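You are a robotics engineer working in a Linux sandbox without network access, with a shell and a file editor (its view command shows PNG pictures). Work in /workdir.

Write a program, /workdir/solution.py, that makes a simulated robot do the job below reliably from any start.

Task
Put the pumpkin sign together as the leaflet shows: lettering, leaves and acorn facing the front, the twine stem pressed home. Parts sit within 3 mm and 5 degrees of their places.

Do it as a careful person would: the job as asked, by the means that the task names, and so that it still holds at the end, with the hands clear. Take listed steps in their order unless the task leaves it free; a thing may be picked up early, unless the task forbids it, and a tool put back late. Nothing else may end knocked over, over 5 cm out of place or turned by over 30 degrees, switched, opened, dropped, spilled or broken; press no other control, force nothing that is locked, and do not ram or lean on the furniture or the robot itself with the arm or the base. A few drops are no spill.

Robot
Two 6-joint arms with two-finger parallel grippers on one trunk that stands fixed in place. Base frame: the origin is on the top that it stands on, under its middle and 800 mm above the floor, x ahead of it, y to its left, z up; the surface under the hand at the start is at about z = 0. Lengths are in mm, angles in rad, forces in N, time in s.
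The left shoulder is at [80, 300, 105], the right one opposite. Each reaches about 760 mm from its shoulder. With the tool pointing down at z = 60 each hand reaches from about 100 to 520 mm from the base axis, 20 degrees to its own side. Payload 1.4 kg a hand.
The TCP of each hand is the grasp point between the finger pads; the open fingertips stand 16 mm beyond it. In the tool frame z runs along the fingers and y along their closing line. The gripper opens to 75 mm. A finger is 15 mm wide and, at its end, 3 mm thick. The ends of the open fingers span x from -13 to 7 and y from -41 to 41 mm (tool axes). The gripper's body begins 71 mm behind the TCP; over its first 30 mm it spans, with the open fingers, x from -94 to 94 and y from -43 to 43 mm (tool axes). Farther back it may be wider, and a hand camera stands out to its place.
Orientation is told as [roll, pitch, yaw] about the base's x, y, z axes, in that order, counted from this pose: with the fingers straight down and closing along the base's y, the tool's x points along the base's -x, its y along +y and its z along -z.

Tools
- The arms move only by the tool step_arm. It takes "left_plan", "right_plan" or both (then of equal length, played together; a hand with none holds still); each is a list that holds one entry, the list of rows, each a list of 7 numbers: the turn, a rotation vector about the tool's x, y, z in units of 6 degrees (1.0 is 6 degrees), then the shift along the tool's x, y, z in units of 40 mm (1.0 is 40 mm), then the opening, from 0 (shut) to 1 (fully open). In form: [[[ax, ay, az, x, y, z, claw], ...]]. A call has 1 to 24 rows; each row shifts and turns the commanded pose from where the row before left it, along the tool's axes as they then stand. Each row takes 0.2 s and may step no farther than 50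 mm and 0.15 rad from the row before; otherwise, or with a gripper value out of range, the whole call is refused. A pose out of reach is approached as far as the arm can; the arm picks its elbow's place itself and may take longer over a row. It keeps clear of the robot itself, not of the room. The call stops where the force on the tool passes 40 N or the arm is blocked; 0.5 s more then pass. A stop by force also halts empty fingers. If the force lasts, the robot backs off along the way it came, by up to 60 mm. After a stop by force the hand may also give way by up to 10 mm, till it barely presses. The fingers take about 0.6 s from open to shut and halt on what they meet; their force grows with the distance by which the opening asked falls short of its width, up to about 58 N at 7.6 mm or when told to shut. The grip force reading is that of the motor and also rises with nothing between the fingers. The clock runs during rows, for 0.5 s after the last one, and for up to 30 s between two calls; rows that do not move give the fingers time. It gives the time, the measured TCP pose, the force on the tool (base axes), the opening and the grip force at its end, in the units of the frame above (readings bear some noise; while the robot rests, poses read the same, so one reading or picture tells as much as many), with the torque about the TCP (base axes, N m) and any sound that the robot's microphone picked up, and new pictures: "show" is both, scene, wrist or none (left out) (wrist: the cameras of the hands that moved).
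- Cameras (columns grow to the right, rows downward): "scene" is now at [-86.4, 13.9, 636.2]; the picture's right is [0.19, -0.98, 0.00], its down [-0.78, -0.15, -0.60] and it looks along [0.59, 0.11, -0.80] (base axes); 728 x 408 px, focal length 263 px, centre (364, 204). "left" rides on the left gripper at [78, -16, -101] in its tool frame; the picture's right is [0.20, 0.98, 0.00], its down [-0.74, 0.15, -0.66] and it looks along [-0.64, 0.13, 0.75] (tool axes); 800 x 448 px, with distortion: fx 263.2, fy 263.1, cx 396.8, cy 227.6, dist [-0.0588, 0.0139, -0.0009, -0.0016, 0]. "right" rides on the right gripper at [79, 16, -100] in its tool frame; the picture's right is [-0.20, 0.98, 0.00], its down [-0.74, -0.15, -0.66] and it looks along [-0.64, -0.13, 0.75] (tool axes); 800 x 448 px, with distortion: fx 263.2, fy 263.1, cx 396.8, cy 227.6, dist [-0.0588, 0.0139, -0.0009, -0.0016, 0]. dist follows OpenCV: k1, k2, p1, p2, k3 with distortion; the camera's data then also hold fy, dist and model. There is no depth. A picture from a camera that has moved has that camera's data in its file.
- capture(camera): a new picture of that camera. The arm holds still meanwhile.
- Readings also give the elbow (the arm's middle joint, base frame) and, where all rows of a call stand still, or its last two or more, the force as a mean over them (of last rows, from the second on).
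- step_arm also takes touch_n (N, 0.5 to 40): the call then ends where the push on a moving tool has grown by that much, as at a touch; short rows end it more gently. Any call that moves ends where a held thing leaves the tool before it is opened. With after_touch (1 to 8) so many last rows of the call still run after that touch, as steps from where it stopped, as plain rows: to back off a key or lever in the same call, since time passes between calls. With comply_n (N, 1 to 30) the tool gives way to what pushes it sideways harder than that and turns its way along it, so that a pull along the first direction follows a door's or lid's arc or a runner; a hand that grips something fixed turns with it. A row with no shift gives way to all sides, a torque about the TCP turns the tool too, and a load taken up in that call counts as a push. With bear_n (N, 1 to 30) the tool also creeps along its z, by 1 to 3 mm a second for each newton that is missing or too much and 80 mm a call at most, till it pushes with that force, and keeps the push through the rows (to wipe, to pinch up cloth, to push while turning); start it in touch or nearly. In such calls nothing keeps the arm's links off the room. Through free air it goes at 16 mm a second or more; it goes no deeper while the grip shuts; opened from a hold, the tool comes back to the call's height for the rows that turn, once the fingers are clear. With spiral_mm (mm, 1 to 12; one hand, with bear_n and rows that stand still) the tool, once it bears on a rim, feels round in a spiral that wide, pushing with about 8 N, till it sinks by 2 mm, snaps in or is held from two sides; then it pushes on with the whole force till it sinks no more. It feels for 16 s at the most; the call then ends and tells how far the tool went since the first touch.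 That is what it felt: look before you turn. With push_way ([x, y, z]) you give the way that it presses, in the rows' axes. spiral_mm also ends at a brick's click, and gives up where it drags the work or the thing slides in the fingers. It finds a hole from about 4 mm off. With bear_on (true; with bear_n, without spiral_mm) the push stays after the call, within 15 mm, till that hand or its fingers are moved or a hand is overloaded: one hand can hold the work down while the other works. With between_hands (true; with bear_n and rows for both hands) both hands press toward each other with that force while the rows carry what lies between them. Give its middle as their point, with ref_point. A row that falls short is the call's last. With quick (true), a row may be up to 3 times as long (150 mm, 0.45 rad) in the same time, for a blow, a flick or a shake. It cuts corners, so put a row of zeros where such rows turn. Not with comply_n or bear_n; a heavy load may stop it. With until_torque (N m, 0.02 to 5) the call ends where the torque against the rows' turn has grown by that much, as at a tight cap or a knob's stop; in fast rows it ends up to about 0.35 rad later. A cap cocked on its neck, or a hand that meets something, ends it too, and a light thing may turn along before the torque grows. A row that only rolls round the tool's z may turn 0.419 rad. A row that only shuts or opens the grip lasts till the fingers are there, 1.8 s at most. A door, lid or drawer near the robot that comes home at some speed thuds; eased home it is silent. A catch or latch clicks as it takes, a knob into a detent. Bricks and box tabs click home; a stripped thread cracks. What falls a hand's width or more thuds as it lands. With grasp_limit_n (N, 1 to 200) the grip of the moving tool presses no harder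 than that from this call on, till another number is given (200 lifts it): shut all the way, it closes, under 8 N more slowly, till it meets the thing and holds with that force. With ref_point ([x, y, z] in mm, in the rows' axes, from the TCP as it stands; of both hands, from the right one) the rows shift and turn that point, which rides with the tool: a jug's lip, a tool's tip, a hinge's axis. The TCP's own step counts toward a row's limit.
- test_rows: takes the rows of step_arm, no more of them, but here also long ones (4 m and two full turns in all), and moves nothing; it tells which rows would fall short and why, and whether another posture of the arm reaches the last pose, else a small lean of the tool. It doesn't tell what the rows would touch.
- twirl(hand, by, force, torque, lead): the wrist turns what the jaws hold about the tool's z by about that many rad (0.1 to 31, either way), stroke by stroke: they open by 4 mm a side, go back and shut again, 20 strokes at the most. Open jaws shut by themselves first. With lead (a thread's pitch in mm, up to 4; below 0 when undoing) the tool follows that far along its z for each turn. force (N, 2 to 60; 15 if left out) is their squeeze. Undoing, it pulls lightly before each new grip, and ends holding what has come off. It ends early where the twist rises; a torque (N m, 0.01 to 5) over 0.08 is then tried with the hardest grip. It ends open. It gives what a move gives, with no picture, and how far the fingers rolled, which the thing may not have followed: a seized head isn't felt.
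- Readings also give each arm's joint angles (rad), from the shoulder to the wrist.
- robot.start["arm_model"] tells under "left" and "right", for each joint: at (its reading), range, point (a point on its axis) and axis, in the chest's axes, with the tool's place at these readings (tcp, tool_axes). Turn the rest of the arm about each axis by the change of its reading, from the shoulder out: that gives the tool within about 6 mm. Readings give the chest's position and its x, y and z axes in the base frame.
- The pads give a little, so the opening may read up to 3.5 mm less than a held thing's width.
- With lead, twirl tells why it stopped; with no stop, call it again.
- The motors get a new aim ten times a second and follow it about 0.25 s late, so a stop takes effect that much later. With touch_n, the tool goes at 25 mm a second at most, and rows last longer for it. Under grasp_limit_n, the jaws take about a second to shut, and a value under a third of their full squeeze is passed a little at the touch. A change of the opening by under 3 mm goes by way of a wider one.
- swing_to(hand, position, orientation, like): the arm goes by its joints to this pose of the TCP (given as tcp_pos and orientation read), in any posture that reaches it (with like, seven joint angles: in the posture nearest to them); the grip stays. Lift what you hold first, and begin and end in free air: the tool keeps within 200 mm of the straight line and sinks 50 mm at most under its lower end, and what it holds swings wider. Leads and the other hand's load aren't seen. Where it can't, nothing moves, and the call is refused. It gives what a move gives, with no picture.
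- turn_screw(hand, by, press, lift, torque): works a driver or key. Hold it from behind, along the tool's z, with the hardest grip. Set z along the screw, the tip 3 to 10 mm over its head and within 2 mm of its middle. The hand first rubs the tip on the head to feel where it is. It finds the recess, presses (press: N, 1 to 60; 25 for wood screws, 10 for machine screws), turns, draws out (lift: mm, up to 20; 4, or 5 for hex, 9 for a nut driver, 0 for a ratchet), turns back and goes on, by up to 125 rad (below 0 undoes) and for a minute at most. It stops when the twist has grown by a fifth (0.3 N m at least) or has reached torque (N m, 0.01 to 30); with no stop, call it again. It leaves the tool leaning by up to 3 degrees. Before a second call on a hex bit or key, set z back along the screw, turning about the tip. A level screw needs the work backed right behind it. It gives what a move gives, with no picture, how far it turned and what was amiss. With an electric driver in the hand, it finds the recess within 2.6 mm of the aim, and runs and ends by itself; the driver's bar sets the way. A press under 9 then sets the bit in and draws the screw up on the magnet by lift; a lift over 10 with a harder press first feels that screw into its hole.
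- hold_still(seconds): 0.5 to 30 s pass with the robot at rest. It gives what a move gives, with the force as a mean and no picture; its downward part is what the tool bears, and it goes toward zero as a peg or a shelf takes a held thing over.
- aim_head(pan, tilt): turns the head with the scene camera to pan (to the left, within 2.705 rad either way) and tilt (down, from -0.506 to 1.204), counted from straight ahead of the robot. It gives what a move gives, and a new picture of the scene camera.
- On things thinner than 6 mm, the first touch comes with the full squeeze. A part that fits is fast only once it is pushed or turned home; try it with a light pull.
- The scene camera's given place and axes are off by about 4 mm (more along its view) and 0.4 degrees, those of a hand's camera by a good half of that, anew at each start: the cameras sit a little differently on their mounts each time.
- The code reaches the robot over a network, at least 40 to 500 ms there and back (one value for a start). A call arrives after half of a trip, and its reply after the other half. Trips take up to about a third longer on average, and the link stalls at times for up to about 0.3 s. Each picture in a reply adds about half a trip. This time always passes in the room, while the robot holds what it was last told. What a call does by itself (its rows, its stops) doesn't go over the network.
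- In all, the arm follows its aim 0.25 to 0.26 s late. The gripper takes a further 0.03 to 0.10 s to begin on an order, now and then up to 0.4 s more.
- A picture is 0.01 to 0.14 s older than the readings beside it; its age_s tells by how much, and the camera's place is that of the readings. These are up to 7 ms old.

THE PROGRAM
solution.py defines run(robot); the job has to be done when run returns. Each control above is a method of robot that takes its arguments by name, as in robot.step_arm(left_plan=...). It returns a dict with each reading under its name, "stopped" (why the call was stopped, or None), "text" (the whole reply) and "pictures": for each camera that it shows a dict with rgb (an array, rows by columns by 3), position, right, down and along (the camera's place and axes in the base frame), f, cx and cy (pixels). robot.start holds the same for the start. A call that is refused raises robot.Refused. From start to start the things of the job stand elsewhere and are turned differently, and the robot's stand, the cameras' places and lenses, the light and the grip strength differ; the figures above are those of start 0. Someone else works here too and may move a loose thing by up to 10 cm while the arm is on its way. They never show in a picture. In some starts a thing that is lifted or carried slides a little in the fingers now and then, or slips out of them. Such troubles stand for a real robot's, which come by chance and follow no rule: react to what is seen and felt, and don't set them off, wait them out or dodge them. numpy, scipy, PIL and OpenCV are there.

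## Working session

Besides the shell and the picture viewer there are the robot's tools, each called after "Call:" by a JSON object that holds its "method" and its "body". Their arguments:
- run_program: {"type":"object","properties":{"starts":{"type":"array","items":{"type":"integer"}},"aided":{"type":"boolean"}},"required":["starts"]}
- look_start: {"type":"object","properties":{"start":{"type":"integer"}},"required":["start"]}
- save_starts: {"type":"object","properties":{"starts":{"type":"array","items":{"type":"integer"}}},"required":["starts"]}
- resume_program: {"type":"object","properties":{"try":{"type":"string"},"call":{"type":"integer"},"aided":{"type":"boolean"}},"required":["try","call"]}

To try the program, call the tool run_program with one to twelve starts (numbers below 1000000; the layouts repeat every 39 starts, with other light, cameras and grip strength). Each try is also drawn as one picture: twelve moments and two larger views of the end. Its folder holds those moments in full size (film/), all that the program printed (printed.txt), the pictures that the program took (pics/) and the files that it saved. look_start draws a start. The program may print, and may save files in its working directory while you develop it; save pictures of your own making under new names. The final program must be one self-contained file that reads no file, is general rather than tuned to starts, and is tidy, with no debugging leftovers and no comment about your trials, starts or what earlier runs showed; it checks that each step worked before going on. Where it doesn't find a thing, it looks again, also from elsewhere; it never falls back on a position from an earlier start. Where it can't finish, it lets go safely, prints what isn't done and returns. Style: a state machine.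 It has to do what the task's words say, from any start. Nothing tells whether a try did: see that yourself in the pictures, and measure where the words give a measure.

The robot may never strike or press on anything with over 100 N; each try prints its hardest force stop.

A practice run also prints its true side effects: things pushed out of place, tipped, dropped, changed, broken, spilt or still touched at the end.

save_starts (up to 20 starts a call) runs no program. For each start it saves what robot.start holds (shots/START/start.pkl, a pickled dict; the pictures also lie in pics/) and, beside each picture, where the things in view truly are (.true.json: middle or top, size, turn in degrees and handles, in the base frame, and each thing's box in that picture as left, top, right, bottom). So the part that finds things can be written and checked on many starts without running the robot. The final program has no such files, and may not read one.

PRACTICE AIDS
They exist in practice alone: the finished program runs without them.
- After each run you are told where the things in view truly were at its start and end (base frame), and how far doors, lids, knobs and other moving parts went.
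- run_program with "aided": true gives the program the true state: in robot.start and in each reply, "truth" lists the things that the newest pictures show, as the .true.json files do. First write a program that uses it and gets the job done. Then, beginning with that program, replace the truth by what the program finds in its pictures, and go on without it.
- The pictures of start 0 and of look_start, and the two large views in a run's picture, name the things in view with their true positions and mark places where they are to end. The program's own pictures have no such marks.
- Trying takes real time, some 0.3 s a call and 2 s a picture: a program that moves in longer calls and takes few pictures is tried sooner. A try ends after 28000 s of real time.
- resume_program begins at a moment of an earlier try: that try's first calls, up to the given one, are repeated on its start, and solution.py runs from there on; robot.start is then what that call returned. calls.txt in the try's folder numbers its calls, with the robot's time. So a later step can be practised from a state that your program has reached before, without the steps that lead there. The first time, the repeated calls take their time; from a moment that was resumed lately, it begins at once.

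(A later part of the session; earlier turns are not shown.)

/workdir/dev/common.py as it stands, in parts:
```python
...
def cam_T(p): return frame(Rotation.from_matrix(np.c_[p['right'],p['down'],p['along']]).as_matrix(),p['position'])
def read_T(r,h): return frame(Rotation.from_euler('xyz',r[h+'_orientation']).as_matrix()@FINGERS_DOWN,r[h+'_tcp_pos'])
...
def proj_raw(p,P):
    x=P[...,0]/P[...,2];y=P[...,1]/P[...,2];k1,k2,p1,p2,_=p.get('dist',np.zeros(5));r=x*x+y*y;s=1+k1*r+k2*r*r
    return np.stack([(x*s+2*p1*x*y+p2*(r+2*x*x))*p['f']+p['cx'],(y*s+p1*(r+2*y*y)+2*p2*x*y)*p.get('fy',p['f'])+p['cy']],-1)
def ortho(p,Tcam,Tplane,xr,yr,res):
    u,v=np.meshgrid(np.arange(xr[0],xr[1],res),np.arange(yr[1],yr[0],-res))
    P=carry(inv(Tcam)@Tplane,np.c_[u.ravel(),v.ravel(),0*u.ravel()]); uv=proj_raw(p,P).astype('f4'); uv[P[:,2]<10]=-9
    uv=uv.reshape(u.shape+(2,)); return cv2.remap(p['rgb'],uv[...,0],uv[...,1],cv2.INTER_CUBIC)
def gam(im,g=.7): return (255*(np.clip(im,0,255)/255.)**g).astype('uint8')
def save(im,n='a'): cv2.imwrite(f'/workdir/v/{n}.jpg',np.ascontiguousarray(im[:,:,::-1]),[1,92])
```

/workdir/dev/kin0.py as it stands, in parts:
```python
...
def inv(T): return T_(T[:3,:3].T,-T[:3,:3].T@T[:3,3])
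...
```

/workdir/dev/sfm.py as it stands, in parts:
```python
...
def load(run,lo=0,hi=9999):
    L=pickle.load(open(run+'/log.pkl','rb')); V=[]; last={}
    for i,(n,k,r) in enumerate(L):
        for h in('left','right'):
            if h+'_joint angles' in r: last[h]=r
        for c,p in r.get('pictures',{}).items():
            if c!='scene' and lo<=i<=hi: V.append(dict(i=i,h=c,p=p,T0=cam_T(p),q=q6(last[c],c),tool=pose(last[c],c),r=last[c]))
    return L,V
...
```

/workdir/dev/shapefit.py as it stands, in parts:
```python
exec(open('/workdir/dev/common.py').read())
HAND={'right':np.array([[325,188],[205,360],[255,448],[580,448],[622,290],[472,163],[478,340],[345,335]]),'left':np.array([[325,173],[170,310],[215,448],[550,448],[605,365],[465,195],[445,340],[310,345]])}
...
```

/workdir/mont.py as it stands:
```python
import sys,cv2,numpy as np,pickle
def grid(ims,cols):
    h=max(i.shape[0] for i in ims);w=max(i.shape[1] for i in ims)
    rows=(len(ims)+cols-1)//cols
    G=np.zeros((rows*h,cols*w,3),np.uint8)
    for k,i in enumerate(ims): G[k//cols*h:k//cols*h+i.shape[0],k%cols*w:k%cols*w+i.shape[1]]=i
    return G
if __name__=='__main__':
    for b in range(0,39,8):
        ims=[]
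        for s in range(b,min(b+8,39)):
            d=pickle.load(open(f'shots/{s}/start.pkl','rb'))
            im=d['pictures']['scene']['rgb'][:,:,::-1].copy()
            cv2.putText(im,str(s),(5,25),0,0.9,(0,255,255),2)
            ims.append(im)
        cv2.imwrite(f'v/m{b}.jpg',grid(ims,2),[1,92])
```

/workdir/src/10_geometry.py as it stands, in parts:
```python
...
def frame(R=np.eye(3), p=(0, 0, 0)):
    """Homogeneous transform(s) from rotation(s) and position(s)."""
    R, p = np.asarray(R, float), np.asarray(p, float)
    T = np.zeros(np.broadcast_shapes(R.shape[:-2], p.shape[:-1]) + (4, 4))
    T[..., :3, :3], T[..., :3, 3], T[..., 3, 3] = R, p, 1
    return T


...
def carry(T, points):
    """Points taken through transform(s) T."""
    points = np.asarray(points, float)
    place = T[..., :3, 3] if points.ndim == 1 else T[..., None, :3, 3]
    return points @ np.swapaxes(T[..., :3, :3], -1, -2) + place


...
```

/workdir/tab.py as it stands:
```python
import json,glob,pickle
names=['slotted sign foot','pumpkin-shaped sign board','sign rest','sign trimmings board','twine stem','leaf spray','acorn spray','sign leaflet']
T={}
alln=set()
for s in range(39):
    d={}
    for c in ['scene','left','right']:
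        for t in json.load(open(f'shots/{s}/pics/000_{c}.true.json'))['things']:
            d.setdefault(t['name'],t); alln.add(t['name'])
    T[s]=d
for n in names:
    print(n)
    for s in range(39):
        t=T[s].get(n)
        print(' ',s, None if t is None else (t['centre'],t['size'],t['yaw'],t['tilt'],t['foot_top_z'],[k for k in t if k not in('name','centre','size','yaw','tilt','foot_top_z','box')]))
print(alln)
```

View /workdir/start0/pics/000_scene.png

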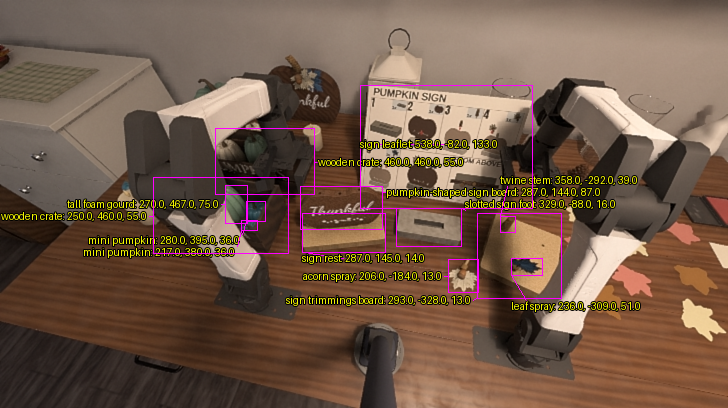

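```bash
cd /workdir; python3 tab.py | cut -c1-230; python3 - <<'E'
import json
d=json.load(open('shots/4/pics/000_scene.true.json'))
print(json.dumps(d)[:1800])
E
```

```text
slotted sign foot
  0 ([329.0, -88.0, 16.0], [170.0, 78.0, 32.0], 90.0, 0, [0.0, 32.0], [])
  1 ([261.0, -110.0, 16.0], [170.0, 78.0, 32.0], -165.0, 0, [0.0, 32.0], [])
  2 ([356.0, -35.0, 16.0], [170.0, 78.0, 32.0], -179.0, 0, [0.0, 32.0], [])
  3 ([286.0, -89.0, 16.0], [170.0, 78.0, 32.0], -102.0, 0, [0.0, 32.0], [])
  4 ([378.0, 12.0, 16.0], [170.0, 78.0, 32.0], 66.0, 0, [0.0, 32.0], [])
  5 ([349.0, -81.0, 16.0], [170.0, 78.0, 32.0], 171.0, 0, [0.0, 32.0], [])
  6 ([212.0, -158.0, 16.0], [170.0, 78.0, 32.0], -117.0, 0, [0.0, 32.0], [])
  7 ([387.0, -182.0, 16.0], [170.0, 78.0, 32.0], -60.0, 0, [0.0, 32.0], [])
  8 ([206.0, -10.0, 16.0], [170.0, 78.0, 32.0], 177.0, 0, [0.0, 32.0], [])
  9 ([264.0, -189.0, 16.0], [170.0, 78.0, 32.0], 112.0, 0, [0.0, 32.0], [])
  10 ([219.0, 136.0, 16.0], [170.0, 78.0, 32.0], -67.0, 0, [0.0, 32.0], [])
  11 ([289.0, -39.0, 16.0], [170.0, 78.0, 32.0], -174.0, 0, [0.0, 32.0], [])
  12 ([313.0, 22.0, 16.0], [170.0, 78.0, 32.0], -177.0, 0, [0.0, 32.0], [])
  13 ([177.0, -65.0, 16.0], [170.0, 78.0, 32.0], -178.0, 0, [0.0, 32.0], [])
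  14 ([233.0, -86.0, 16.0], [170.0, 78.0, 32.0], 14.0, 0, [0.0, 32.0], [])
  15 ([235.0, 8.0, 16.0], [170.0, 78.0, 32.0], 178.0, 0, [0.0, 32.0], [])
  16 ([368.0, -162.0, 16.0], [170.0, 78.0, 32.0], 95.0, 0, [0.0, 32.0], [])
  17 ([283.0, -152.0, 16.0], [170.0, 78.0, 32.0], -158.0, 0, [0.0, 32.0], [])
  18 ([278.0, -9.0, 16.0], [170.0, 78.0, 32.0], 172.0, 0, [0.0, 32.0], [])
  19 ([212.0, 188.0, 16.0], [170.0, 78.0, 32.0], 124.0, 0, [0.0, 32.0], [])
  20 ([253.0, 217.0, 16.0], [170.0, 78.0, 32.0], 123.0, 0, [0.0, 32.0], [])
  21 ([267.0, 204.0, 16.0], [170.0, 78.0, 32.0], -135.0, 0, [0.0, 32.0], [])
  22 ([247.0, 222.0, 16.0], [170.0, 78.0, 32.0], -143.0, 0, [0.0, 32.0], [])
  23 ([210.0, -189.0, 16.0], [170.0, 78.0, 32.0], -4.0, 0, [0.0, 32.0], [])
  24 ([182.0, -91.0, 16.0], [170.0, 78.0, 32.0], -159.0, 0, [0.0, 32.0], [])
  25 ([309.0, -160.0, 16.0], [170.0, 78.0, 32.0], -7.0, 0, [0.0, 32.0], [])
  26 ([203.0, -32.0, 16.0], [170.0, 78.0, 32.0], -11.0, 0, [0.0, 32.0], [])
  27 ([295.0, 223.0, 16.0], [170.0, 78.0, 32.0], 159.0, 0, [0.0, 32.0], [])
  28 ([288.0, -224.0, 16.0], [170.0, 78.0, 32.0], 157.0, 0, [0.0, 32.0], [])
  29 ([233.0, 141.0, 16.0], [170.0, 78.0, 32.0], 147.0, 0, [0.0, 32.0], [])
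  30 ([279.0, 99.0, 16.0], [170.0, 78.0, 32.0], -154.0, 0, [0.0, 32.0], [])
  31 ([371.0, 39.0, 16.0], [170.0, 78.0, 32.0], -29.0, 0, [0.0, 32.0], [])
  32 ([210.0, 12.0, 16.0], [170.0, 78.0, 32.0], 94.0, 0, [0.0, 32.0], [])
  33 ([167.0, -101.0, 16.0], [170.0, 78.0, 32.0], -27.0, 0, [0.0, 32.0], [])
  34 ([230.0, -92.0, 16.0], [170.0, 78.0, 32.0], 135.0, 0, [0.0, 32.0], [])
  35 ([320.0, 50.0, 16.0], [170.0, 78.0, 32.0], 150.0, 0, [0.0, 32.0], [])
  36 ([338.0, 255.0, 16.0], [170.0, 78.0, 32.0], -27.0, 0, [0.0, 32.0], [])
  37 ([239.0, 218.0, 16.0], [170.0, 78.0, 32.0], 22.0, 0, [0.0, 32.0], [])
  38 ([242.0, 216.0, 16.0], [170.0, 78.0, 32.0], 74.0, 0, [0.0, 32.0], [])
pumpkin-shaped sign board
  0 ([287.0, 144.0, 87.0], [206.0, 18.0, 160.0], -72.0, 0, [7.0, 167.0], [])
  1 ([352.0, 117.0, 87.0], [206.0, 18.0, 160.0], -118.0, 0, [7.0, 167.0], [])
  2 ([362.0, 156.0, 87.0], [206.0, 18.0, 160.0], -103.0, 0, [7.0, 167.0], [])
  3 ([318.0, 147.0, 87.0], [206.0, 18.0, 160.0], -126.0, 0, [7.0, 167.0], [])
  4 ([374.0, 244.0, 87.0], [206.0, 18.0, 160.0], -97.0, 0, [7.0, 167.0], [])
  5 ([326.0, 174.0, 87.0], [206.0, 18.0, 160.0], -105.0, 0, [7.0, 167.0], [])
  6 ([282.0, 69.0, 87.0], [206.0, 18.0, 160.0], -96.0, 0, [7.0, 167.0], [])
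  7 ([339.0, 61.0, 87.0], [206.0, 18.0, 160.0], -91.0, 0, [7.0, 167.0], [])
  8 ([322.0, 208.0, 87.0], [206.0, 18.0, 160.0], -116.0, 0, [7.0, 167.0], [])
  9 ([251.0, 67.0, 87.0], [206.0, 18.0, 160.0], -87.0, 0, [7.0, 167.0], [])
  10 ([337.0, 365.0, 87.0], [206.0, 18.0, 160.0], -84.0, 0, [7.0, 167.0], [])
  11 ([301.0, 206.0, 87.0], [206.0, 18.0, 160.0], -121.0, 0, [7.0, 167.0], [])
  12 ([339.0, 213.0, 87.0], [206.0, 18.0, 160.0], -117.0, 0, [7.0, 167.0], [])
  13 ([267.0, 160.0, 87.0], [206.0, 18.0, 160.0], -60.0, 0, [7.0, 167.0], [])
  14 ([326.0, 107.0, 87.0], [206.0, 18.0, 160.0], -92.0, 0, [7.0, 167.0], [])
  15 ([317.0, 235.0, 87.0], [206.0, 18.0, 160.0], -103.0, 0, [7.0, 167.0], [])
  16 ([331.0, 87.0, 87.0], [206.0, 18.0, 160.0], -95.0, 0, [7.0, 167.0], [])
  17 ([323.0, 75.0, 87.0], [206.0, 18.0, 160.0], -71.0, 0, [7.0, 167.0], [])
  18 ([367.0, 233.0, 87.0], [206.0, 18.0, 160.0], -110.0, 0, [7.0, 167.0], [])
  19 ([286.0, 437.0, 87.0], [206.0, 18.0, 160.0], -92.0, 0, [7.0, 167.0], [])
  20 ([300.0, 482.0, 87.0], [206.0, 18.0, 160.0], -75.0, 0, [7.0, 167.0], [])
  21 ([307.0, 465.0, 87.0], [206.0, 18.0, 160.0], -86.0, 0, [7.0, 167.0], [])
  22 ([312.0, 459.0, 87.0], [206.0, 18.0, 160.0], -83.0, 0, [7.0, 167.0], [])
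  23 ([291.0, 8.0, 87.0], [206.0, 18.0, 160.0], -125.0, 0, [7.0, 167.0], [])
  24 ([272.0, 125.0, 87.0], [206.0, 18.0, 160.0], -109.0, 0, [7.0, 167.0], [])
  25 ([352.0, 57.0, 87.0], [206.0, 18.0, 160.0], -111.0, 0, [7.0, 167.0], [])
  26 ([343.0, 258.0, 87.0], [206.0, 18.0, 160.0], -106.0, 0, [7.0, 167.0], [])
  27 ([302.0, 438.0, 87.0], [206.0, 18.0, 160.0], -78.0, 0, [7.0, 167.0], [])
  28 ([258.0, 50.0, 87.0], [206.0, 18.0, 160.0], -58.0, 0, [7.0, 167.0], [])
  29 ([324.0, 376.0, 87.0], [206.0, 18.0, 160.0], -71.0, 0, [7.0, 167.0], [])
  30 ([339.0, 352.0, 87.0], [206.0, 18.0, 160.0], -78.0, 0, [7.0, 167.0], [])
  31 ([366.0, 266.0, 87.0], [206.0, 18.0, 160.0], -87.0, 0, [7.0, 167.0], [])
  32 ([338.0, 204.0, 87.0], [206.0, 18.0, 160.0], -86.0, 0, [7.0, 167.0], [])
  33 ([285.0, 128.0, 87.0], [206.0, 18.0, 160.0], -83.0, 0, [7.0, 167.0], [])
  34 ([339.0, 152.0, 87.0], [206.0, 18.0, 160.0], -112.0, 0, [7.0, 167.0], [])
  35 ([378.0, 274.0, 87.0], [206.0, 18.0, 160.0], -90.0, 0, [7.0, 167.0], [])
  36 ([308.0, 476.0, 87.0], [206.0, 18.0, 160.0], -97.0, 0, [7.0, 167.0], [])
  37 ([307.0, 446.0, 87.0], [206.0, 18.0, 160.0], -101.0, 0, [7.0, 167.0], [])
  38 ([308.0, 460.0, 87.0], [206.0, 18.0, 160.0], -64.0, 0, [7.0, 167.0], [])
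sign rest
  0 ([287.0, 145.0, 14.0], [220.0, 120.0, 27.0], -72.0, 0, [0.0, 27.0], [])
  1 ([352.0, 117.0, 14.0], [220.0, 120.0, 27.0], -118.0, 0, [0.0, 27.0], [])
  2 ([362.0, 156.0, 14.0], [220.0, 120.0, 27.0], -103.0, 0, [0.0, 27.0], [])
  3 ([318.0, 147.0, 14.0], [220.0, 120.0, 27.0], -126.0, 0, [0.0, 27.0], [])
  4 ([374.0, 244.0, 14.0], [220.0, 120.0, 27.0], -97.0, 0, [0.0, 27.0], [])
  5 ([326.0, 174.0, 14.0], [220.0, 120.0, 27.0], -105.0, 0, [0.0, 27.0], [])
  6 None
  7 ([339.0, 61.0, 14.0], [220.0, 120.0, 27.0], -91.0, 0, [0.0, 27.0], [])
  8 ([322.0, 209.0, 14.0], [220.0, 120.0, 27.0], -116.0, 0, [0.0, 27.0], [])
  9 None
  10 ([337.0, 366.0, 14.0], [220.0, 120.0, 27.0], -84.0, 0, [0.0, 27.0], [])
  11 ([301.0, 207.0, 14.0], [220.0, 120.0, 27.0], -121.0, 0, [0.0, 27.0], [])
  12 ([339.0, 213.0, 14.0], [220.0, 120.0, 27.0], -117.0, 0, [0.0, 27.0], [])
  13 ([267.0, 162.0, 14.0], [220.0, 120.0, 27.0], -60.0, 0, [0.0, 27.0], [])
  14 ([326.0, 108.0, 14.0], [220.0, 120.0, 27.0], -92.0, 0, [0.0, 27.0], [])
  15 ([317.0, 234.0, 14.0], [220.0, 120.0, 27.0], -103.0, 0, [0.0, 27.0], [])
  16 ([331.0, 87.0, 14.0], [220.0, 120.0, 27.0], -95.0, 0, [0.0, 27.0], [])
  17 None
  18 ([367.0, 233.0, 14.0], [220.0, 120.0, 27.0], -110.0, 0, [0.0, 27.0], [])
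  19 ([286.0, 437.0, 14.0], [220.0, 120.0, 27.0], -92.0, 0, [0.0, 27.0], [])
  20 ([300.0, 482.0, 14.0], [220.0, 120.0, 27.0], -75.0, 0, [0.0, 27.0], [])
  21 ([307.0, 465.0, 14.0], [220.0, 120.0, 27.0], -86.0, 0, [0.0, 27.0], [])
  22 ([312.0, 459.0, 14.0], [220.0, 120.0, 27.0], -83.0, 0, [0.0, 27.0], [])
  23 None
  24 None
  25 None
  26 ([343.0, 258.0, 14.0], [220.0, 120.0, 27.0], -106.0, 0, [0.0, 27.0], [])
  27 ([302.0, 438.0, 14.0], [220.0, 120.0, 27.0], -78.0, 0, [0.0, 27.0], [])
  28 None
  29 ([324.0, 376.0, 14.0], [220.0, 120.0, 27.0], -71.0, 0, [0.0, 27.0], [])
  30 ([339.0, 353.0, 14.0], [220.0, 120.0, 27.0], -78.0, 0, [0.0, 27.0], [])
  31 ([366.0, 267.0, 14.0], [220.0, 120.0, 27.0], -87.0, 0, [0.0, 27.0], [])
  32 ([338.0, 204.0, 14.0], [220.0, 120.0, 27.0], -86.0, 0, [0.0, 27.0], [])
  33 ([285.0, 128.0, 14.0], [220.0, 120.0, 27.0], -83.0, 0, [0.0, 27.0], [])
  34 ([339.0, 152.0, 14.0], [220.0, 120.0, 27.0], -112.0, 0, [0.0, 27.0], [])
  35 ([378.0, 274.0, 14.0], [220.0, 120.0, 27.0], -90.0, 0, [0.0, 27.0], [])
  36 ([308.0, 477.0, 14.0], [220.0, 120.0, 27.0], -97.0, 0, [0.0, 27.0], [])
  37 ([307.0, 446.0, 14.0], [220.0, 120.0, 27.0], -101.0, 0, [0.0, 27.0], [])
  38 ([308.0, 460.0, 14.0], [220.0, 120.0, 27.0], -64.0, 0, [0.0, 27.0], [])
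sign trimmings board
  0 ([293.0, -328.0, 13.0], [170.0, 190.0, 25.0], -108.0, 0, [0.0, 25.0], [])
  1 ([313.0, -358.0, 13.0], [170.0, 190.0, 25.0], -80.0, 0, [0.0, 25.0], [])
  2 ([305.0, -264.0, 13.0], [170.0, 190.0, 25.0], -92.0, 0, [0.0, 25.0], [])
  3 ([335.0, -315.0, 13.0], [170.0, 190.0, 25.0], -104.0, 0, [0.0, 25.0], [])
  4 ([354.0, -251.0, 13.0], [170.0, 190.0, 25.0], -80.0, 0, [0.0, 25.0], [])
  5 ([337.0, -320.0, 13.0], [170.0, 190.0, 25.0], -101.0, 0, [0.0, 25.0], [])
  6 ([293.0, -381.0, 13.0], [170.0, 190.0, 25.0], -82.0, 0, [0.0, 25.0], [])
  7 ([352.0, -383.0, 13.0], [170.0, 190.0, 25.0], -92.0, 0, [0.0, 25.0], [])
  8 ([336.0, -205.0, 13.0], [170.0, 190.0, 25.0], -66.0, 0, [0.0, 25.0], [])
  9 ([280.0, -398.0, 13.0], [170.0, 190.0, 25.0], -89.0, 0, [0.0, 25.0], [])
  10 ([332.0, -82.0, 13.0], [170.0, 190.0, 25.0], -76.0, 0, [0.0, 25.0], [])
  11 ([350.0, -303.0, 13.0], [170.0, 190.0, 25.0], -84.0, 0, [0.0, 25.0], [])
  12 ([334.0, -188.0, 13.0], [170.0, 190.0, 25.0], -92.0, 0, [0.0, 25.0], [])
  13 ([293.0, -339.0, 13.0], [170.0, 190.0, 25.0], -94.0, 0, [0.0, 25.0], [])
  14 ([356.0, -319.0, 13.0], [170.0, 190.0, 25.0], -96.0, 0, [0.0, 25.0], [])
  15 ([334.0, -258.0, 13.0], [170.0, 190.0, 25.0], -94.0, 0, [0.0, 25.0], [])
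  16 ([350.0, -455.0, 13.0], [170.0, 190.0, 25.0], -86.0, 0, [0.0, 25.0], [])
  17 None
  18 ([353.0, -222.0, 13.0], [170.0, 190.0, 25.0], -94.0, 0, [0.0, 25.0], [])
  19 None
  20 None
  21 None
  22 None
  23 ([282.0, -437.0, 13.0], [170.0, 190.0, 25.0], -89.0, 0, [0.0, 25.0], [])
  24 ([302.0, -375.0, 13.0], [170.0, 190.0, 25.0], -82.0, 0, [0.0, 25.0], [])
  25 None
  26 ([307.0, -229.0, 13.0], [170.0, 190.0, 25.0], -93.0, 0, [0.0, 25.0], [])
  27 None
  28 ([298.0, -401.0, 13.0], [170.0, 190.0, 25.0], -87.0, 0, [0.0, 25.0], [])
  29 ([315.0, -92.0, 13.0], [170.0, 190.0, 25.0], -60.0, 0, [0.0, 25.0], [])
  30 ([315.0, -105.0, 13.0], [170.0, 190.0, 25.0], -77.0, 0, [0.0, 25.0], [])
  31 ([356.0, -170.0, 13.0], [170.0, 190.0, 25.0], -98.0, 0, [0.0, 25.0], [])
  32 ([311.0, -243.0, 13.0], [170.0, 190.0, 25.0], -63.0, 0, [0.0, 25.0], [])
  33 ([302.0, -330.0, 13.0], [170.0, 190.0, 25.0], -79.0, 0, [0.0, 25.0], [])
  34 ([324.0, -296.0, 13.0], [170.0, 190.0, 25.0], -88.0, 0, [0.0, 25.0], [])
  35 ([317.0, -162.0, 13.0], [170.0, 190.0, 25.0], -101.0, 0, [0.0, 25.0], [])
  36 None
  37 None
  38 None
twine stem
  0 ([358.0, -292.0, 39.0], [23.0, 23.0, 64.0], -18.0, 0, [7.0, 71.0], [])
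  1 ([352.0, -295.0, 39.0], [23.0, 23.0, 64.0], 10.0, 0, [7.0, 71.0], [])
  2 ([443.0, -198.0, 10.0], [23.0, 23.0, 64.0], 88.0, 94, [-6.0, 26.0], [])
  3 ([425.0, -202.0, 10.0], [23.0, 23.0, 64.0], 164.0, 94, [-8.0, 28.0], [])
  4 ([394.0, -188.0, 39.0], [23.0, 23.0, 64.0], 10.0, 0, [7.0, 71.0], [])
  5 ([429.0, -199.0, 11.0], [23.0, 23.0, 64.0], 169.0, 94, [-6.0, 28.0], [])
  6 ([391.0, -248.0, 10.0], [23.0, 23.0, 64.0], -42.0, 94, [-6.0, 26.0], [])
  7 ([404.0, -330.0, 39.0], [23.0, 23.0, 64.0], -2.0, 0, [7.0, 71.0], [])
  8 ([450.0, -79.0, 10.0], [23.0, 23.0, 64.0], -77.0, 94, [-6.0, 26.0], [])
  9 ([350.0, -255.0, 11.0], [23.0, 23.0, 64.0], -174.0, 94, [-7.0, 29.0], [])
  10 ([367.0, -17.0, 39.0], [23.0, 23.0, 64.0], 14.0, 0, [7.0, 71.0], [])
  11 ([394.0, -242.0, 39.0], [23.0, 23.0, 64.0], 6.0, 0, [7.0, 71.0], [])
  12 ([386.0, -136.0, 39.0], [23.0, 23.0, 64.0], -2.0, 0, [7.0, 71.0], [])
  13 ([376.0, -209.0, 10.0], [23.0, 23.0, 64.0], 10.0, 94, [-6.0, 26.0], [])
  14 ([412.0, -270.0, 39.0], [23.0, 23.0, 64.0], -6.0, 0, [7.0, 71.0], [])
  15 ([497.0, -205.0, 10.0], [23.0, 23.0, 64.0], -95.0, 94, [-8.0, 28.0], [])
  16 ([396.0, -396.0, 39.0], [23.0, 23.0, 64.0], 4.0, 0, [7.0, 71.0], [])
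  17 ([397.0, -396.0, 39.0], [23.0, 23.0, 64.0], -3.0, 0, [7.0, 71.0], [])
  18 ([406.0, -171.0, 39.0], [23.0, 23.0, 64.0], -4.0, 0, [7.0, 71.0], [])
  19 ([340.0, 0.0, 39.0], [23.0, 23.0, 64.0], 0.0, 0, [7.0, 71.0], [])
  20 ([343.0, 52.0, 39.0], [23.0, 23.0, 64.0], 10.0, 0, [7.0, 71.0], [])
  21 ([421.0, 126.0, 11.0], [23.0, 23.0, 64.0], -13.0, 94, [-6.0, 28.0], [])
  22 ([475.0, 7.0, 10.0], [23.0, 23.0, 64.0], -92.0, 94, [-8.0, 28.0], [])
  23 ([331.0, -381.0, 39.0], [23.0, 23.0, 64.0], 1.0, 0, [7.0, 71.0], [])
  24 ([325.0, -229.0, 11.0], [23.0, 23.0, 64.0], 178.0, 94, [-7.0, 28.0], [])
  25 ([464.0, -331.0, 10.0], [23.0, 23.0, 64.0], -102.0, 94, [-8.0, 28.0], [])
  26 ([418.0, -99.0, 11.0], [23.0, 23.0, 64.0], -34.0, 94, [-6.0, 27.0], [])
  27 ([430.0, 79.0, 39.0], [23.0, 23.0, 64.0], 74.0, 1, [7.0, 71.0], [])
  28 ([346.0, -344.0, 39.0], [23.0, 23.0, 64.0], 3.0, 0, [7.0, 71.0], [])
  29 ([359.0, 78.0, 11.0], [23.0, 23.0, 64.0], -121.0, 94, [-5.0, 27.0], [])
  30 ([434.0, 31.0, 11.0], [23.0, 23.0, 64.0], 95.0, 94, [-6.0, 27.0], [])
  31 ([413.0, -122.0, 39.0], [23.0, 23.0, 64.0], -8.0, 0, [7.0, 71.0], [])
  32 ([412.0, -139.0, 10.0], [23.0, 23.0, 64.0], -67.0, 94, [-8.0, 28.0], [])
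  33 ([341.0, -266.0, 39.0], [23.0, 23.0, 64.0], 11.0, 0, [7.0, 71.0], [])
  34 ([429.0, -153.0, 11.0], [23.0, 23.0, 64.0], -2.0, 94, [-4.0, 26.0], [])
  35 ([436.0, -112.0, 32.0], [23.0, 23.0, 64.0], -94.0, 0, [0.0, 64.0], [])
  36 ([341.0, 104.0, 39.0], [23.0, 23.0, 64.0], 14.0, 0, [7.0, 71.0], [])
  37 ([385.0, 138.0, 10.0], [23.0, 23.0, 64.0], 178.0, 94, [-8.0, 28.0], [])
  38 ([390.0, 50.0, 39.0], [23.0, 23.0, 64.0], 0.0, 0, [7.0, 71.0], [])
leaf spray
  0 ([236.0, -309.0, 51.0], [69.0, 15.0, 89.0], -108.0, 0, [7.0, 96.0], [])
  1 ([254.0, -368.0, 51.0], [69.0, 15.0, 89.0], -80.0, 0, [7.0, 96.0], [])
  2 ([245.0, -261.0, 51.0], [69.0, 15.0, 89.0], -92.0, 0, [7.0, 96.0], [])
  3 ([277.0, -301.0, 51.0], [69.0, 15.0, 89.0], -104.0, 0, [7.0, 96.0], [])
  4 ([295.0, -261.0, 51.0], [69.0, 15.0, 89.0], -80.0, 0, [7.0, 96.0], [])
  5 ([278.0, -308.0, 51.0], [69.0, 15.0, 89.0], -101.0, 0, [7.0, 96.0], [])
  6 None
  7 ([292.0, -380.0, 51.0], [69.0, 15.0, 89.0], -92.0, 0, [7.0, 96.0], [])
  8 ([281.0, -229.0, 51.0], [69.0, 15.0, 89.0], -66.0, 0, [7.0, 96.0], [])
  9 ([220.0, -399.0, 51.0], [69.0, 15.0, 89.0], -89.0, 0, [7.0, 96.0], [])
  10 ([273.0, -96.0, 51.0], [69.0, 15.0, 89.0], -76.0, 0, [7.0, 96.0], [])
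  11 ([290.0, -309.0, 51.0], [69.0, 15.0, 89.0], -84.0, 0, [7.0, 96.0], [])
  12 ([274.0, -186.0, 51.0], [69.0, 15.0, 89.0], -92.0, 0, [7.0, 96.0], [])
  13 ([234.0, -335.0, 51.0], [69.0, 15.0, 89.0], -94.0, 0, [7.0, 96.0], [])
  14 ([297.0, -312.0, 51.0], [69.0, 15.0, 89.0], -96.0, 0, [7.0, 96.0], [])
  15 ([274.0, -253.0, 51.0], [69.0, 15.0, 89.0], -94.0, 0, [7.0, 96.0], [])
  16 ([290.0, -459.0, 51.0], [69.0, 15.0, 89.0], -86.0, 0, [7.0, 96.0], [])
  17 ([285.0, -445.0, 51.0], [69.0, 15.0, 89.0], -93.0, 0, [7.0, 96.0], [])
  18 ([293.0, -218.0, 51.0], [69.0, 15.0, 89.0], -94.0, 0, [7.0, 96.0], [])
  19 ([230.0, -55.0, 51.0], [69.0, 15.0, 89.0], -90.0, 0, [7.0, 96.0], [])
  20 ([244.0, -21.0, 51.0], [69.0, 15.0, 89.0], -80.0, 0, [7.0, 96.0], [])
  21 ([293.0, 3.0, 51.0], [69.0, 15.0, 89.0], -98.0, 0, [7.0, 96.0], [])
  22 ([265.0, -31.0, 51.0], [69.0, 15.0, 89.0], -94.0, 0, [7.0, 96.0], [])
  23 None
  24 ([242.0, -383.0, 51.0], [69.0, 15.0, 89.0], -82.0, 0, [7.0, 96.0], [])
  25 ([247.0, -371.0, 51.0], [69.0, 15.0, 89.0], -97.0, 0, [7.0, 96.0], [])
  26 ([247.0, -226.0, 51.0], [69.0, 15.0, 89.0], -93.0, 0, [7.0, 96.0], [])
  27 ([279.0, -12.0, 51.0], [69.0, 15.0, 89.0], -88.0, 0, [7.0, 96.0], [])
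  28 ([238.0, -403.0, 51.0], [69.0, 15.0, 89.0], -87.0, 0, [7.0, 96.0], [])
  29 ([263.0, -121.0, 51.0], [69.0, 15.0, 89.0], -60.0, 0, [7.0, 96.0], [])
  30 ([256.0, -118.0, 51.0], [69.0, 15.0, 89.0], -77.0, 0, [7.0, 96.0], [])
  31 ([296.0, -162.0, 51.0], [69.0, 15.0, 89.0], -98.0, 0, [7.0, 96.0], [])
  32 ([258.0, -270.0, 51.0], [69.0, 15.0, 89.0], -63.0, 0, [7.0, 96.0], [])
  33 ([243.0, -341.0, 51.0], [69.0, 15.0, 89.0], -79.0, 0, [7.0, 96.0], [])
  34 ([264.0, -298.0, 51.0], [69.0, 15.0, 89.0], -88.0, 0, [7.0, 96.0], [])
  35 ([258.0, -151.0, 51.0], [69.0, 15.0, 89.0], -101.0, 0, [7.0, 96.0], [])
  36 ([248.0, 25.0, 51.0], [69.0, 15.0, 89.0], -76.0, 0, [7.0, 96.0], [])
  37 ([300.0, 3.0, 51.0], [69.0, 15.0, 89.0], -87.0, 0, [7.0, 96.0], [])
  38 ([280.0, -5.0, 51.0], [69.0, 15.0, 89.0], -90.0, 0, [7.0, 96.0], [])
acorn spray
  0 ([206.0, -184.0, 13.0], [69.0, 30.0, 89.0], 64.0, 99, [-10.0, 35.0], [])
  1 ([459.0, -180.0, 11.0], [69.0, 30.0, 89.0], 61.0, 66, [-32.0, 53.0], [])
  2 ([325.0, -112.0, 11.0], [69.0, 30.0, 89.0], 157.0, 66, [-32.0, 53.0], [])
  3 ([481.0, -320.0, 13.0], [69.0, 30.0, 89.0], -58.0, 99, [-10.0, 35.0], [])
  4 ([154.0, -121.0, 16.0], [69.0, 30.0, 89.0], -72.0, 73, [-30.0, 62.0], [])
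  5 ([307.0, -171.0, 11.0], [69.0, 30.0, 89.0], 173.0, 66, [-32.0, 53.0], [])
  6 ([368.0, -228.0, 11.0], [69.0, 30.0, 89.0], 61.0, 66, [-31.0, 53.0], [])
  7 ([293.0, -549.0, 16.0], [69.0, 30.0, 89.0], 71.0, 73, [-30.0, 62.0], [])
  8 ([314.0, -357.0, 16.0], [69.0, 30.0, 89.0], 1.0, 73, [-30.0, 62.0], [])
  9 ([372.0, -509.0, 16.0], [69.0, 30.0, 89.0], 99.0, 73, [-30.0, 62.0], [])
  10 ([355.0, 106.0, 16.0], [69.0, 30.0, 89.0], -27.0, 73, [-30.0, 62.0], [])
  11 ([261.0, -108.0, 14.0], [69.0, 30.0, 89.0], 179.0, 63, [-22.0, 51.0], [])
  12 ([401.0, -312.0, 11.0], [69.0, 30.0, 89.0], -56.0, 66, [-32.0, 53.0], [])
  13 ([285.0, -185.0, 13.0], [69.0, 30.0, 89.0], -16.0, 99, [-10.0, 35.0], [])
  14 ([231.0, -166.0, 11.0], [69.0, 30.0, 89.0], 163.0, 66, [-32.0, 53.0], [])
  15 ([238.0, -121.0, 16.0], [69.0, 30.0, 89.0], 34.0, 73, [-30.0, 62.0], [])
  16 ([203.0, -480.0, 16.0], [69.0, 30.0, 89.0], 10.0, 73, [-30.0, 62.0], [])
  17 ([194.0, -430.0, 16.0], [69.0, 30.0, 89.0], -20.0, 73, [-30.0, 62.0], [])
  18 ([497.0, -333.0, 13.0], [69.0, 30.0, 89.0], -125.0, 99, [-10.0, 35.0], [])
  19 ([113.0, -41.0, 16.0], [69.0, 30.0, 89.0], -55.0, 73, [-30.0, 62.0], [])
  20 ([595.0, -120.0, 16.0], [69.0, 30.0, 89.0], 21.0, 73, [-30.0, 62.0], [])
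  21 ([188.0, 19.0, 16.0], [69.0, 30.0, 89.0], -115.0, 73, [-30.0, 62.0], [])
  22 ([200.0, 5.0, 11.0], [69.0, 30.0, 89.0], -168.0, 66, [-32.0, 53.0], [])
  23 ([341.0, -272.0, 16.0], [69.0, 30.0, 89.0], -129.0, 73, [-30.0, 62.0], [])
  24 ([235.0, -221.0, 16.0], [69.0, 30.0, 89.0], -81.0, 73, [-30.0, 62.0], [])
  25 ([545.0, -426.0, 16.0], [69.0, 30.0, 89.0], 21.0, 73, [-30.0, 62.0], [])
  26 ([408.0, -48.0, 11.0], [69.0, 30.0, 89.0], -171.0, 66, [-32.0, 53.0], [])
  27 ([211.0, 6.0, 16.0], [69.0, 30.0, 89.0], -18.0, 73, [-30.0, 62.0], [])
  28 ([304.0, -542.0, 16.0], [69.0, 30.0, 89.0], 7.0, 73, [-30.0, 62.0], [])
  29 ([429.0, -195.0, 11.0], [69.0, 30.0, 89.0], 39.0, 66, [-32.0, 53.0], [])
  30 ([166.0, -20.0, 13.0], [69.0, 30.0, 89.0], 84.0, 99, [-10.0, 35.0], [])
  31 ([216.0, -173.0, 16.0], [69.0, 30.0, 89.0], 27.0, 73, [-30.0, 62.0], [])
  32 ([547.0, -382.0, 16.0], [69.0, 30.0, 89.0], 43.0, 73, [-30.0, 62.0], [])
  33 ([409.0, -394.0, 31.0], [69.0, 30.0, 89.0], -149.0, 37, [-26.0, 88.0], [])
  34 ([533.0, -378.0, 16.0], [69.0, 30.0, 89.0], 170.0, 73, [-30.0, 62.0], [])
  35 ([400.0, -352.0, 16.0], [69.0, 30.0, 89.0], 8.0, 73, [-30.0, 62.0], [])
  36 ([496.0, -96.0, 16.0], [69.0, 30.0, 89.0], -20.0, 73, [-30.0, 62.0], [])
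  37 ([157.0, -62.0, 16.0], [69.0, 30.0, 89.0], -91.0, 73, [-30.0, 62.0], [])
  38 ([179.0, -112.0, 16.0], [69.0, 30.0, 89.0], -113.0, 73, [-30.0, 62.0], [])
sign leaflet
  0 ([538.0, -82.0, 133.0], [420.0, 193.0, 265.0], -90.0, 0, [0.0, 265.0], [])
  1 None
  2 None
  3 None
  4 None
  5 None
  6 ([520.0, -136.0, 133.0], [420.0, 193.0, 265.0], -89.0, 0, [0.0, 265.0], [])
  7 ([587.0, -169.0, 133.0], [420.0, 193.0, 265.0], -90.0, 0, [0.0, 265.0], [])
  8 None
  9 None
  10 ([591.0, 155.0, 133.0], [420.0, 193.0, 265.0], -90.0, 0, [0.0, 265.0], [])
  11 None
  12 None
  13 ([525.0, -85.0, 133.0], [420.0, 193.0, 265.0], -86.0, 0, [0.0, 265.0], [])
  14 None
  15 None
  16 ([567.0, -127.0, 133.0], [420.0, 193.0, 265.0], -89.0, 0, [0.0, 265.0], [])
  17 None
  18 None
  19 ([504.0, 138.0, 133.0], [420.0, 193.0, 265.0], -90.0, 0, [0.0, 265.0], [])
  20 ([558.0, 240.0, 133.0], [420.0, 193.0, 265.0], -82.0, 0, [0.0, 265.0], [])
  21 ([578.0, 181.0, 133.0], [420.0, 193.0, 265.0], -89.0, 0, [0.0, 265.0], [])
  22 ([587.0, 279.0, 133.0], [420.0, 193.0, 265.0], -92.0, 0, [0.0, 265.0], [])
  23 ([523.0, -164.0, 133.0], [420.0, 193.0, 265.0], -92.0, 0, [0.0, 265.0], [])
  24 ([529.0, -111.0, 133.0], [420.0, 193.0, 265.0], -90.0, 0, [0.0, 265.0], [])
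  25 None
  26 None
  27 ([562.0, 254.0, 133.0], [420.0, 193.0, 265.0], -90.0, 0, [0.0, 265.0], [])
  28 None
  29 ([582.0, 91.0, 133.0], [420.0, 193.0, 265.0], -89.0, 0, [0.0, 265.0], [])
  30 ([574.0, 85.0, 133.0], [420.0, 193.0, 265.0], -95.0, 0, [0.0, 265.0], [])
  31 None
  32 None
  33 None
  34 ([559.0, -96.0, 133.0], [420.0, 193.0, 265.0], -92.0, 0, [0.0, 265.0], [])
  35 None
  36 ([579.0, 206.0, 133.0], [420.0, 193.0, 265.0], -88.0, 0, [0.0, 265.0], [])
  37 ([583.0, 219.0, 133.0], [420.0, 193.0, 265.0], -90.0, 0, [0.0, 265.0], [])
  38 ([555.0, 273.0, 133.0], [420.0, 193.0, 265.0], -88.0, 0, [0.0, 265.0], [])
{'pumpkin-shaped sign board', 'wooden crate', 'large pine cone', 'slotted sign foot', 'mini pumpkin', 'sign leaflet', 'tall foam gourd', 'twine stem', 'short battery candle', 'fabric maple leaf', 'sign trimmings board', 'sign rest
{"time_s": 0.0, "things": [{"name": "slotted sign foot", "centre": [378.0, 12.0, 16.0], "size": [170.0, 78.0, 32.0], "yaw": 66.0, "tilt": 0, "foot_top_z": [0.0, 32.0], "box": [364, 171, 423, 217]}, {"name": "pumpkin-shaped sign board", "centre": [374.0, 244.0, 87.0], "size": [206.0, 18.0, 160.0], "yaw": -97.0, "tilt": 0, "foot_top_z": [7.0, 167.0], "box": [283, 140, 351, 187]}, {"name": "acorn spray", "centre": [154.0, -121.0, 16.0], "size": [69.0, 30.0, 89.0], "yaw": -72.0, "tilt": 73, "foot_top_z": [-30.0, 62.0], "box": [426, 255, 446, 283]}, {"name": "leaf spray", "centre": [295.0, -261.0, 51.0], "size": [69.0, 15.0, 89.0], "yaw": -80.0, "tilt": 0, "foot_top_z": [7.0, 96.0], "box": [480, 218, 506, 232]}, {"name": "twine stem", "centre": [394.0, -188.0, 39.0], "size": [23.0, 23.0, 64.0], "yaw": 10.0, "tilt": 0, "foot_top_z": [7.0, 71.0], "box": [455, 186, 468, 200]}, {"name": "sign trimmings board", "centre": [354.0, -251.0, 13.0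], "size": [170.0, 190.0, 25.0], "yaw": -80.0, "tilt": 0, "foot_top_z": [0.0, 25.0], "box": [445, 185, 521, 245]}, {"name": "mini pumpkin", "centre": [267.0, 480.0, 36.0], "size": [57.0, 57.0, 59.0], "yaw": 118.0, "tilt": 0, "foot_top_z": [6.0, 65.0]}, {"name": "fabric maple leaf", "centre": [402.0, -402.0, 0.0], "corners": [[379.0, -358.0, 0.0], [374.0, -443.0, 0.0], [419.0, -442.0, 0.0], [423.0, -364.0, 0.0]], "top_z": 0.0, "own_corners": [[419.0, -442.0, 0.0], [423.0, -364.0, 0.0], [379.0, -358.0, 0.0], [374.0, -443.0, 0.0]], "lies_open": 1.0, "box": [514, 202, 545, 225]}, {"name": "mini pumpkin", "centre": [330.0, 495.0, 36.0], "size": [57.0, 57.0, 59.0], "yaw": -5.0, "tilt": 0, "foot_top_z": [6.0, 65.0], "box": [229, 172, 243, 186]}, {"name": "sign rest", "centre": [374.0, 244.0, 14.0], "size": [220.0, 120.0, 27.0], "yaw": -97.0, "tilt": 
```

```bash
cd /workdir; cat > dev/g1.py <<'E'
exec(open('/workdir/dev/common.py').read())
L=pickle.load(open('runs/008_start0/log.pkl','rb'))
ims=[]
for i in (9,13,18,22,26,39):
    p=L[i][2]['pictures']['left']; r=L[i-1][2]; T=read_T(r,'right'); C=cam_T(p)
    e=carry(inv(T),C[:3,3]); print(i,e)
    if abs(e[1])>abs(e[0]): P=T@frame(np.c_[X,Z,-Y])
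    else: P=T@frame(np.c_[Y,Z,X])
    im=gam(ortho(p,C,P,(-130,130),(-260,40),.5),.55).copy()
    for u in range(-120,130,20):
        cv2.line(im,(int((u+130)*2),0),(int((u+130)*2),8),(0,255,0)); cv2.putText(im,str(u),(int((u+130)*2)-10,20),0,.3,(0,255,0))
        for v in range(-240,40,20): cv2.circle(im,(int((u+130)*2),int((40-v)*2)),1,(0,255,0),-1)
    for v in range(-240,40,20): cv2.putText(im,str(v),(0,int((40-v)*2)),0,.3,(0,255,0))
    ims.append(im)
save(grid(ims,3))
E
python3 dev/g1.py
```

```text
9 [ 40.205 361.535 -29.32 ]
13 [318.326 -82.421 -28.943]
18 [-405.116   88.436  -29.587]
22 [-405.636   87.31   -30.149]
26 [ 40.426 362.077 -29.827]
39 [318.631 -82.996 -29.828]
```

View /workdir/v/a.jpg

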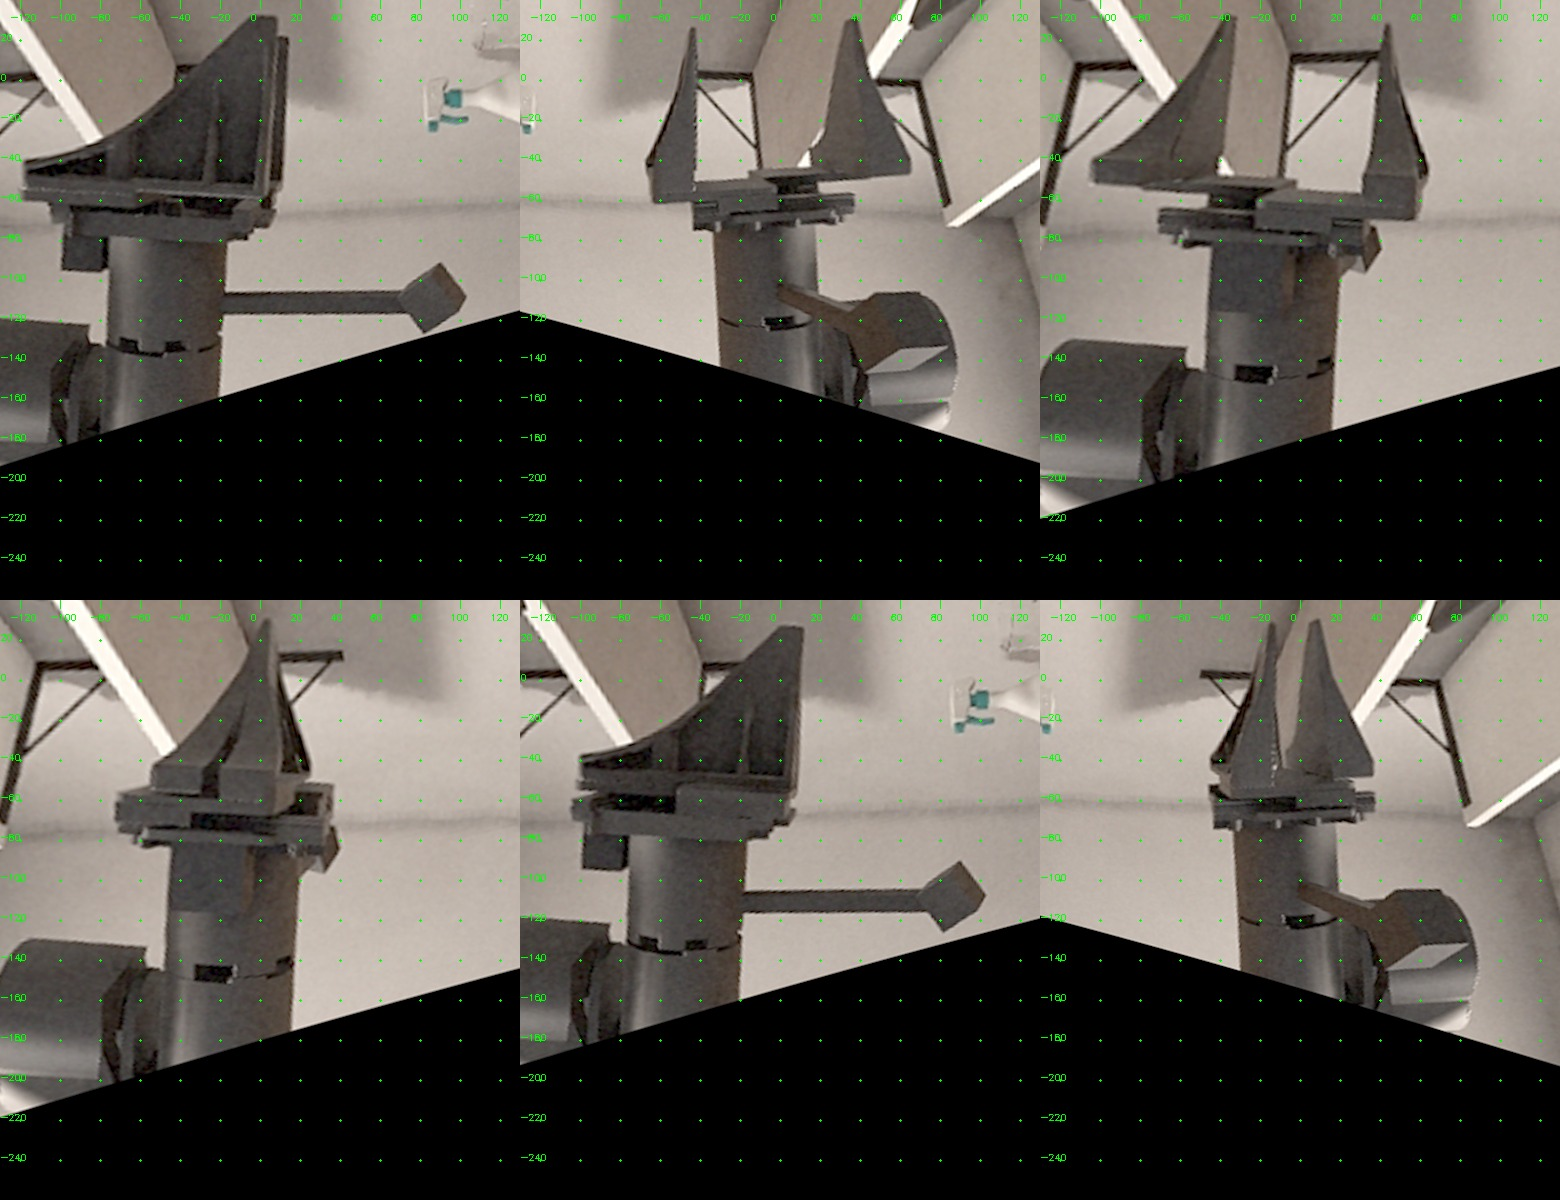

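```bash
cd /workdir; cat > dev/g2.py <<'E'
exec(open('/workdir/dev/common.py').read())
L=pickle.load(open('runs/008_start0/log.pkl','rb'))
ims=[]
s=L[0][2]; M=inv(read_T(s,'right'))@cam_T(s['pictures']['right']); print(M)
for i in (10,27,31,35):
    p=L[i][2]['pictures']['right']; w=L[i-2][2]['right_width']
    im=cv2.resize(gam(p['rgb'],.55),None,fx=2,fy=2,interpolation=cv2.INTER_CUBIC)
    for sg in(1,-1):
        for P in [(7,0,16),(-3,0,16),(7,3,16),(7,0,0),(7,0,-20),(7,0,-40),(7,0,-60),(7,20,-60),(-97,0,-55),(-60,0,-40),(-30,0,-15)]:
            u=proj_raw(p,carry(inv(M),[P[0],sg*(P[1]+w/2),P[2]]))*2+.5; cv2.circle(im,(int(u[0]),int(u[1])),2,(0,255,0),-1)
    ims.append(im[260:,380:1280])
save(grid(ims,2))
E
python3 dev/g2.py
```

```text
[[  -0.202   -0.739   -0.643   79.244]
 [   0.979   -0.152   -0.133   15.546]
 [   0.001   -0.657    0.754 -100.061]
 [   0.       0.       0.       1.   ]]
```

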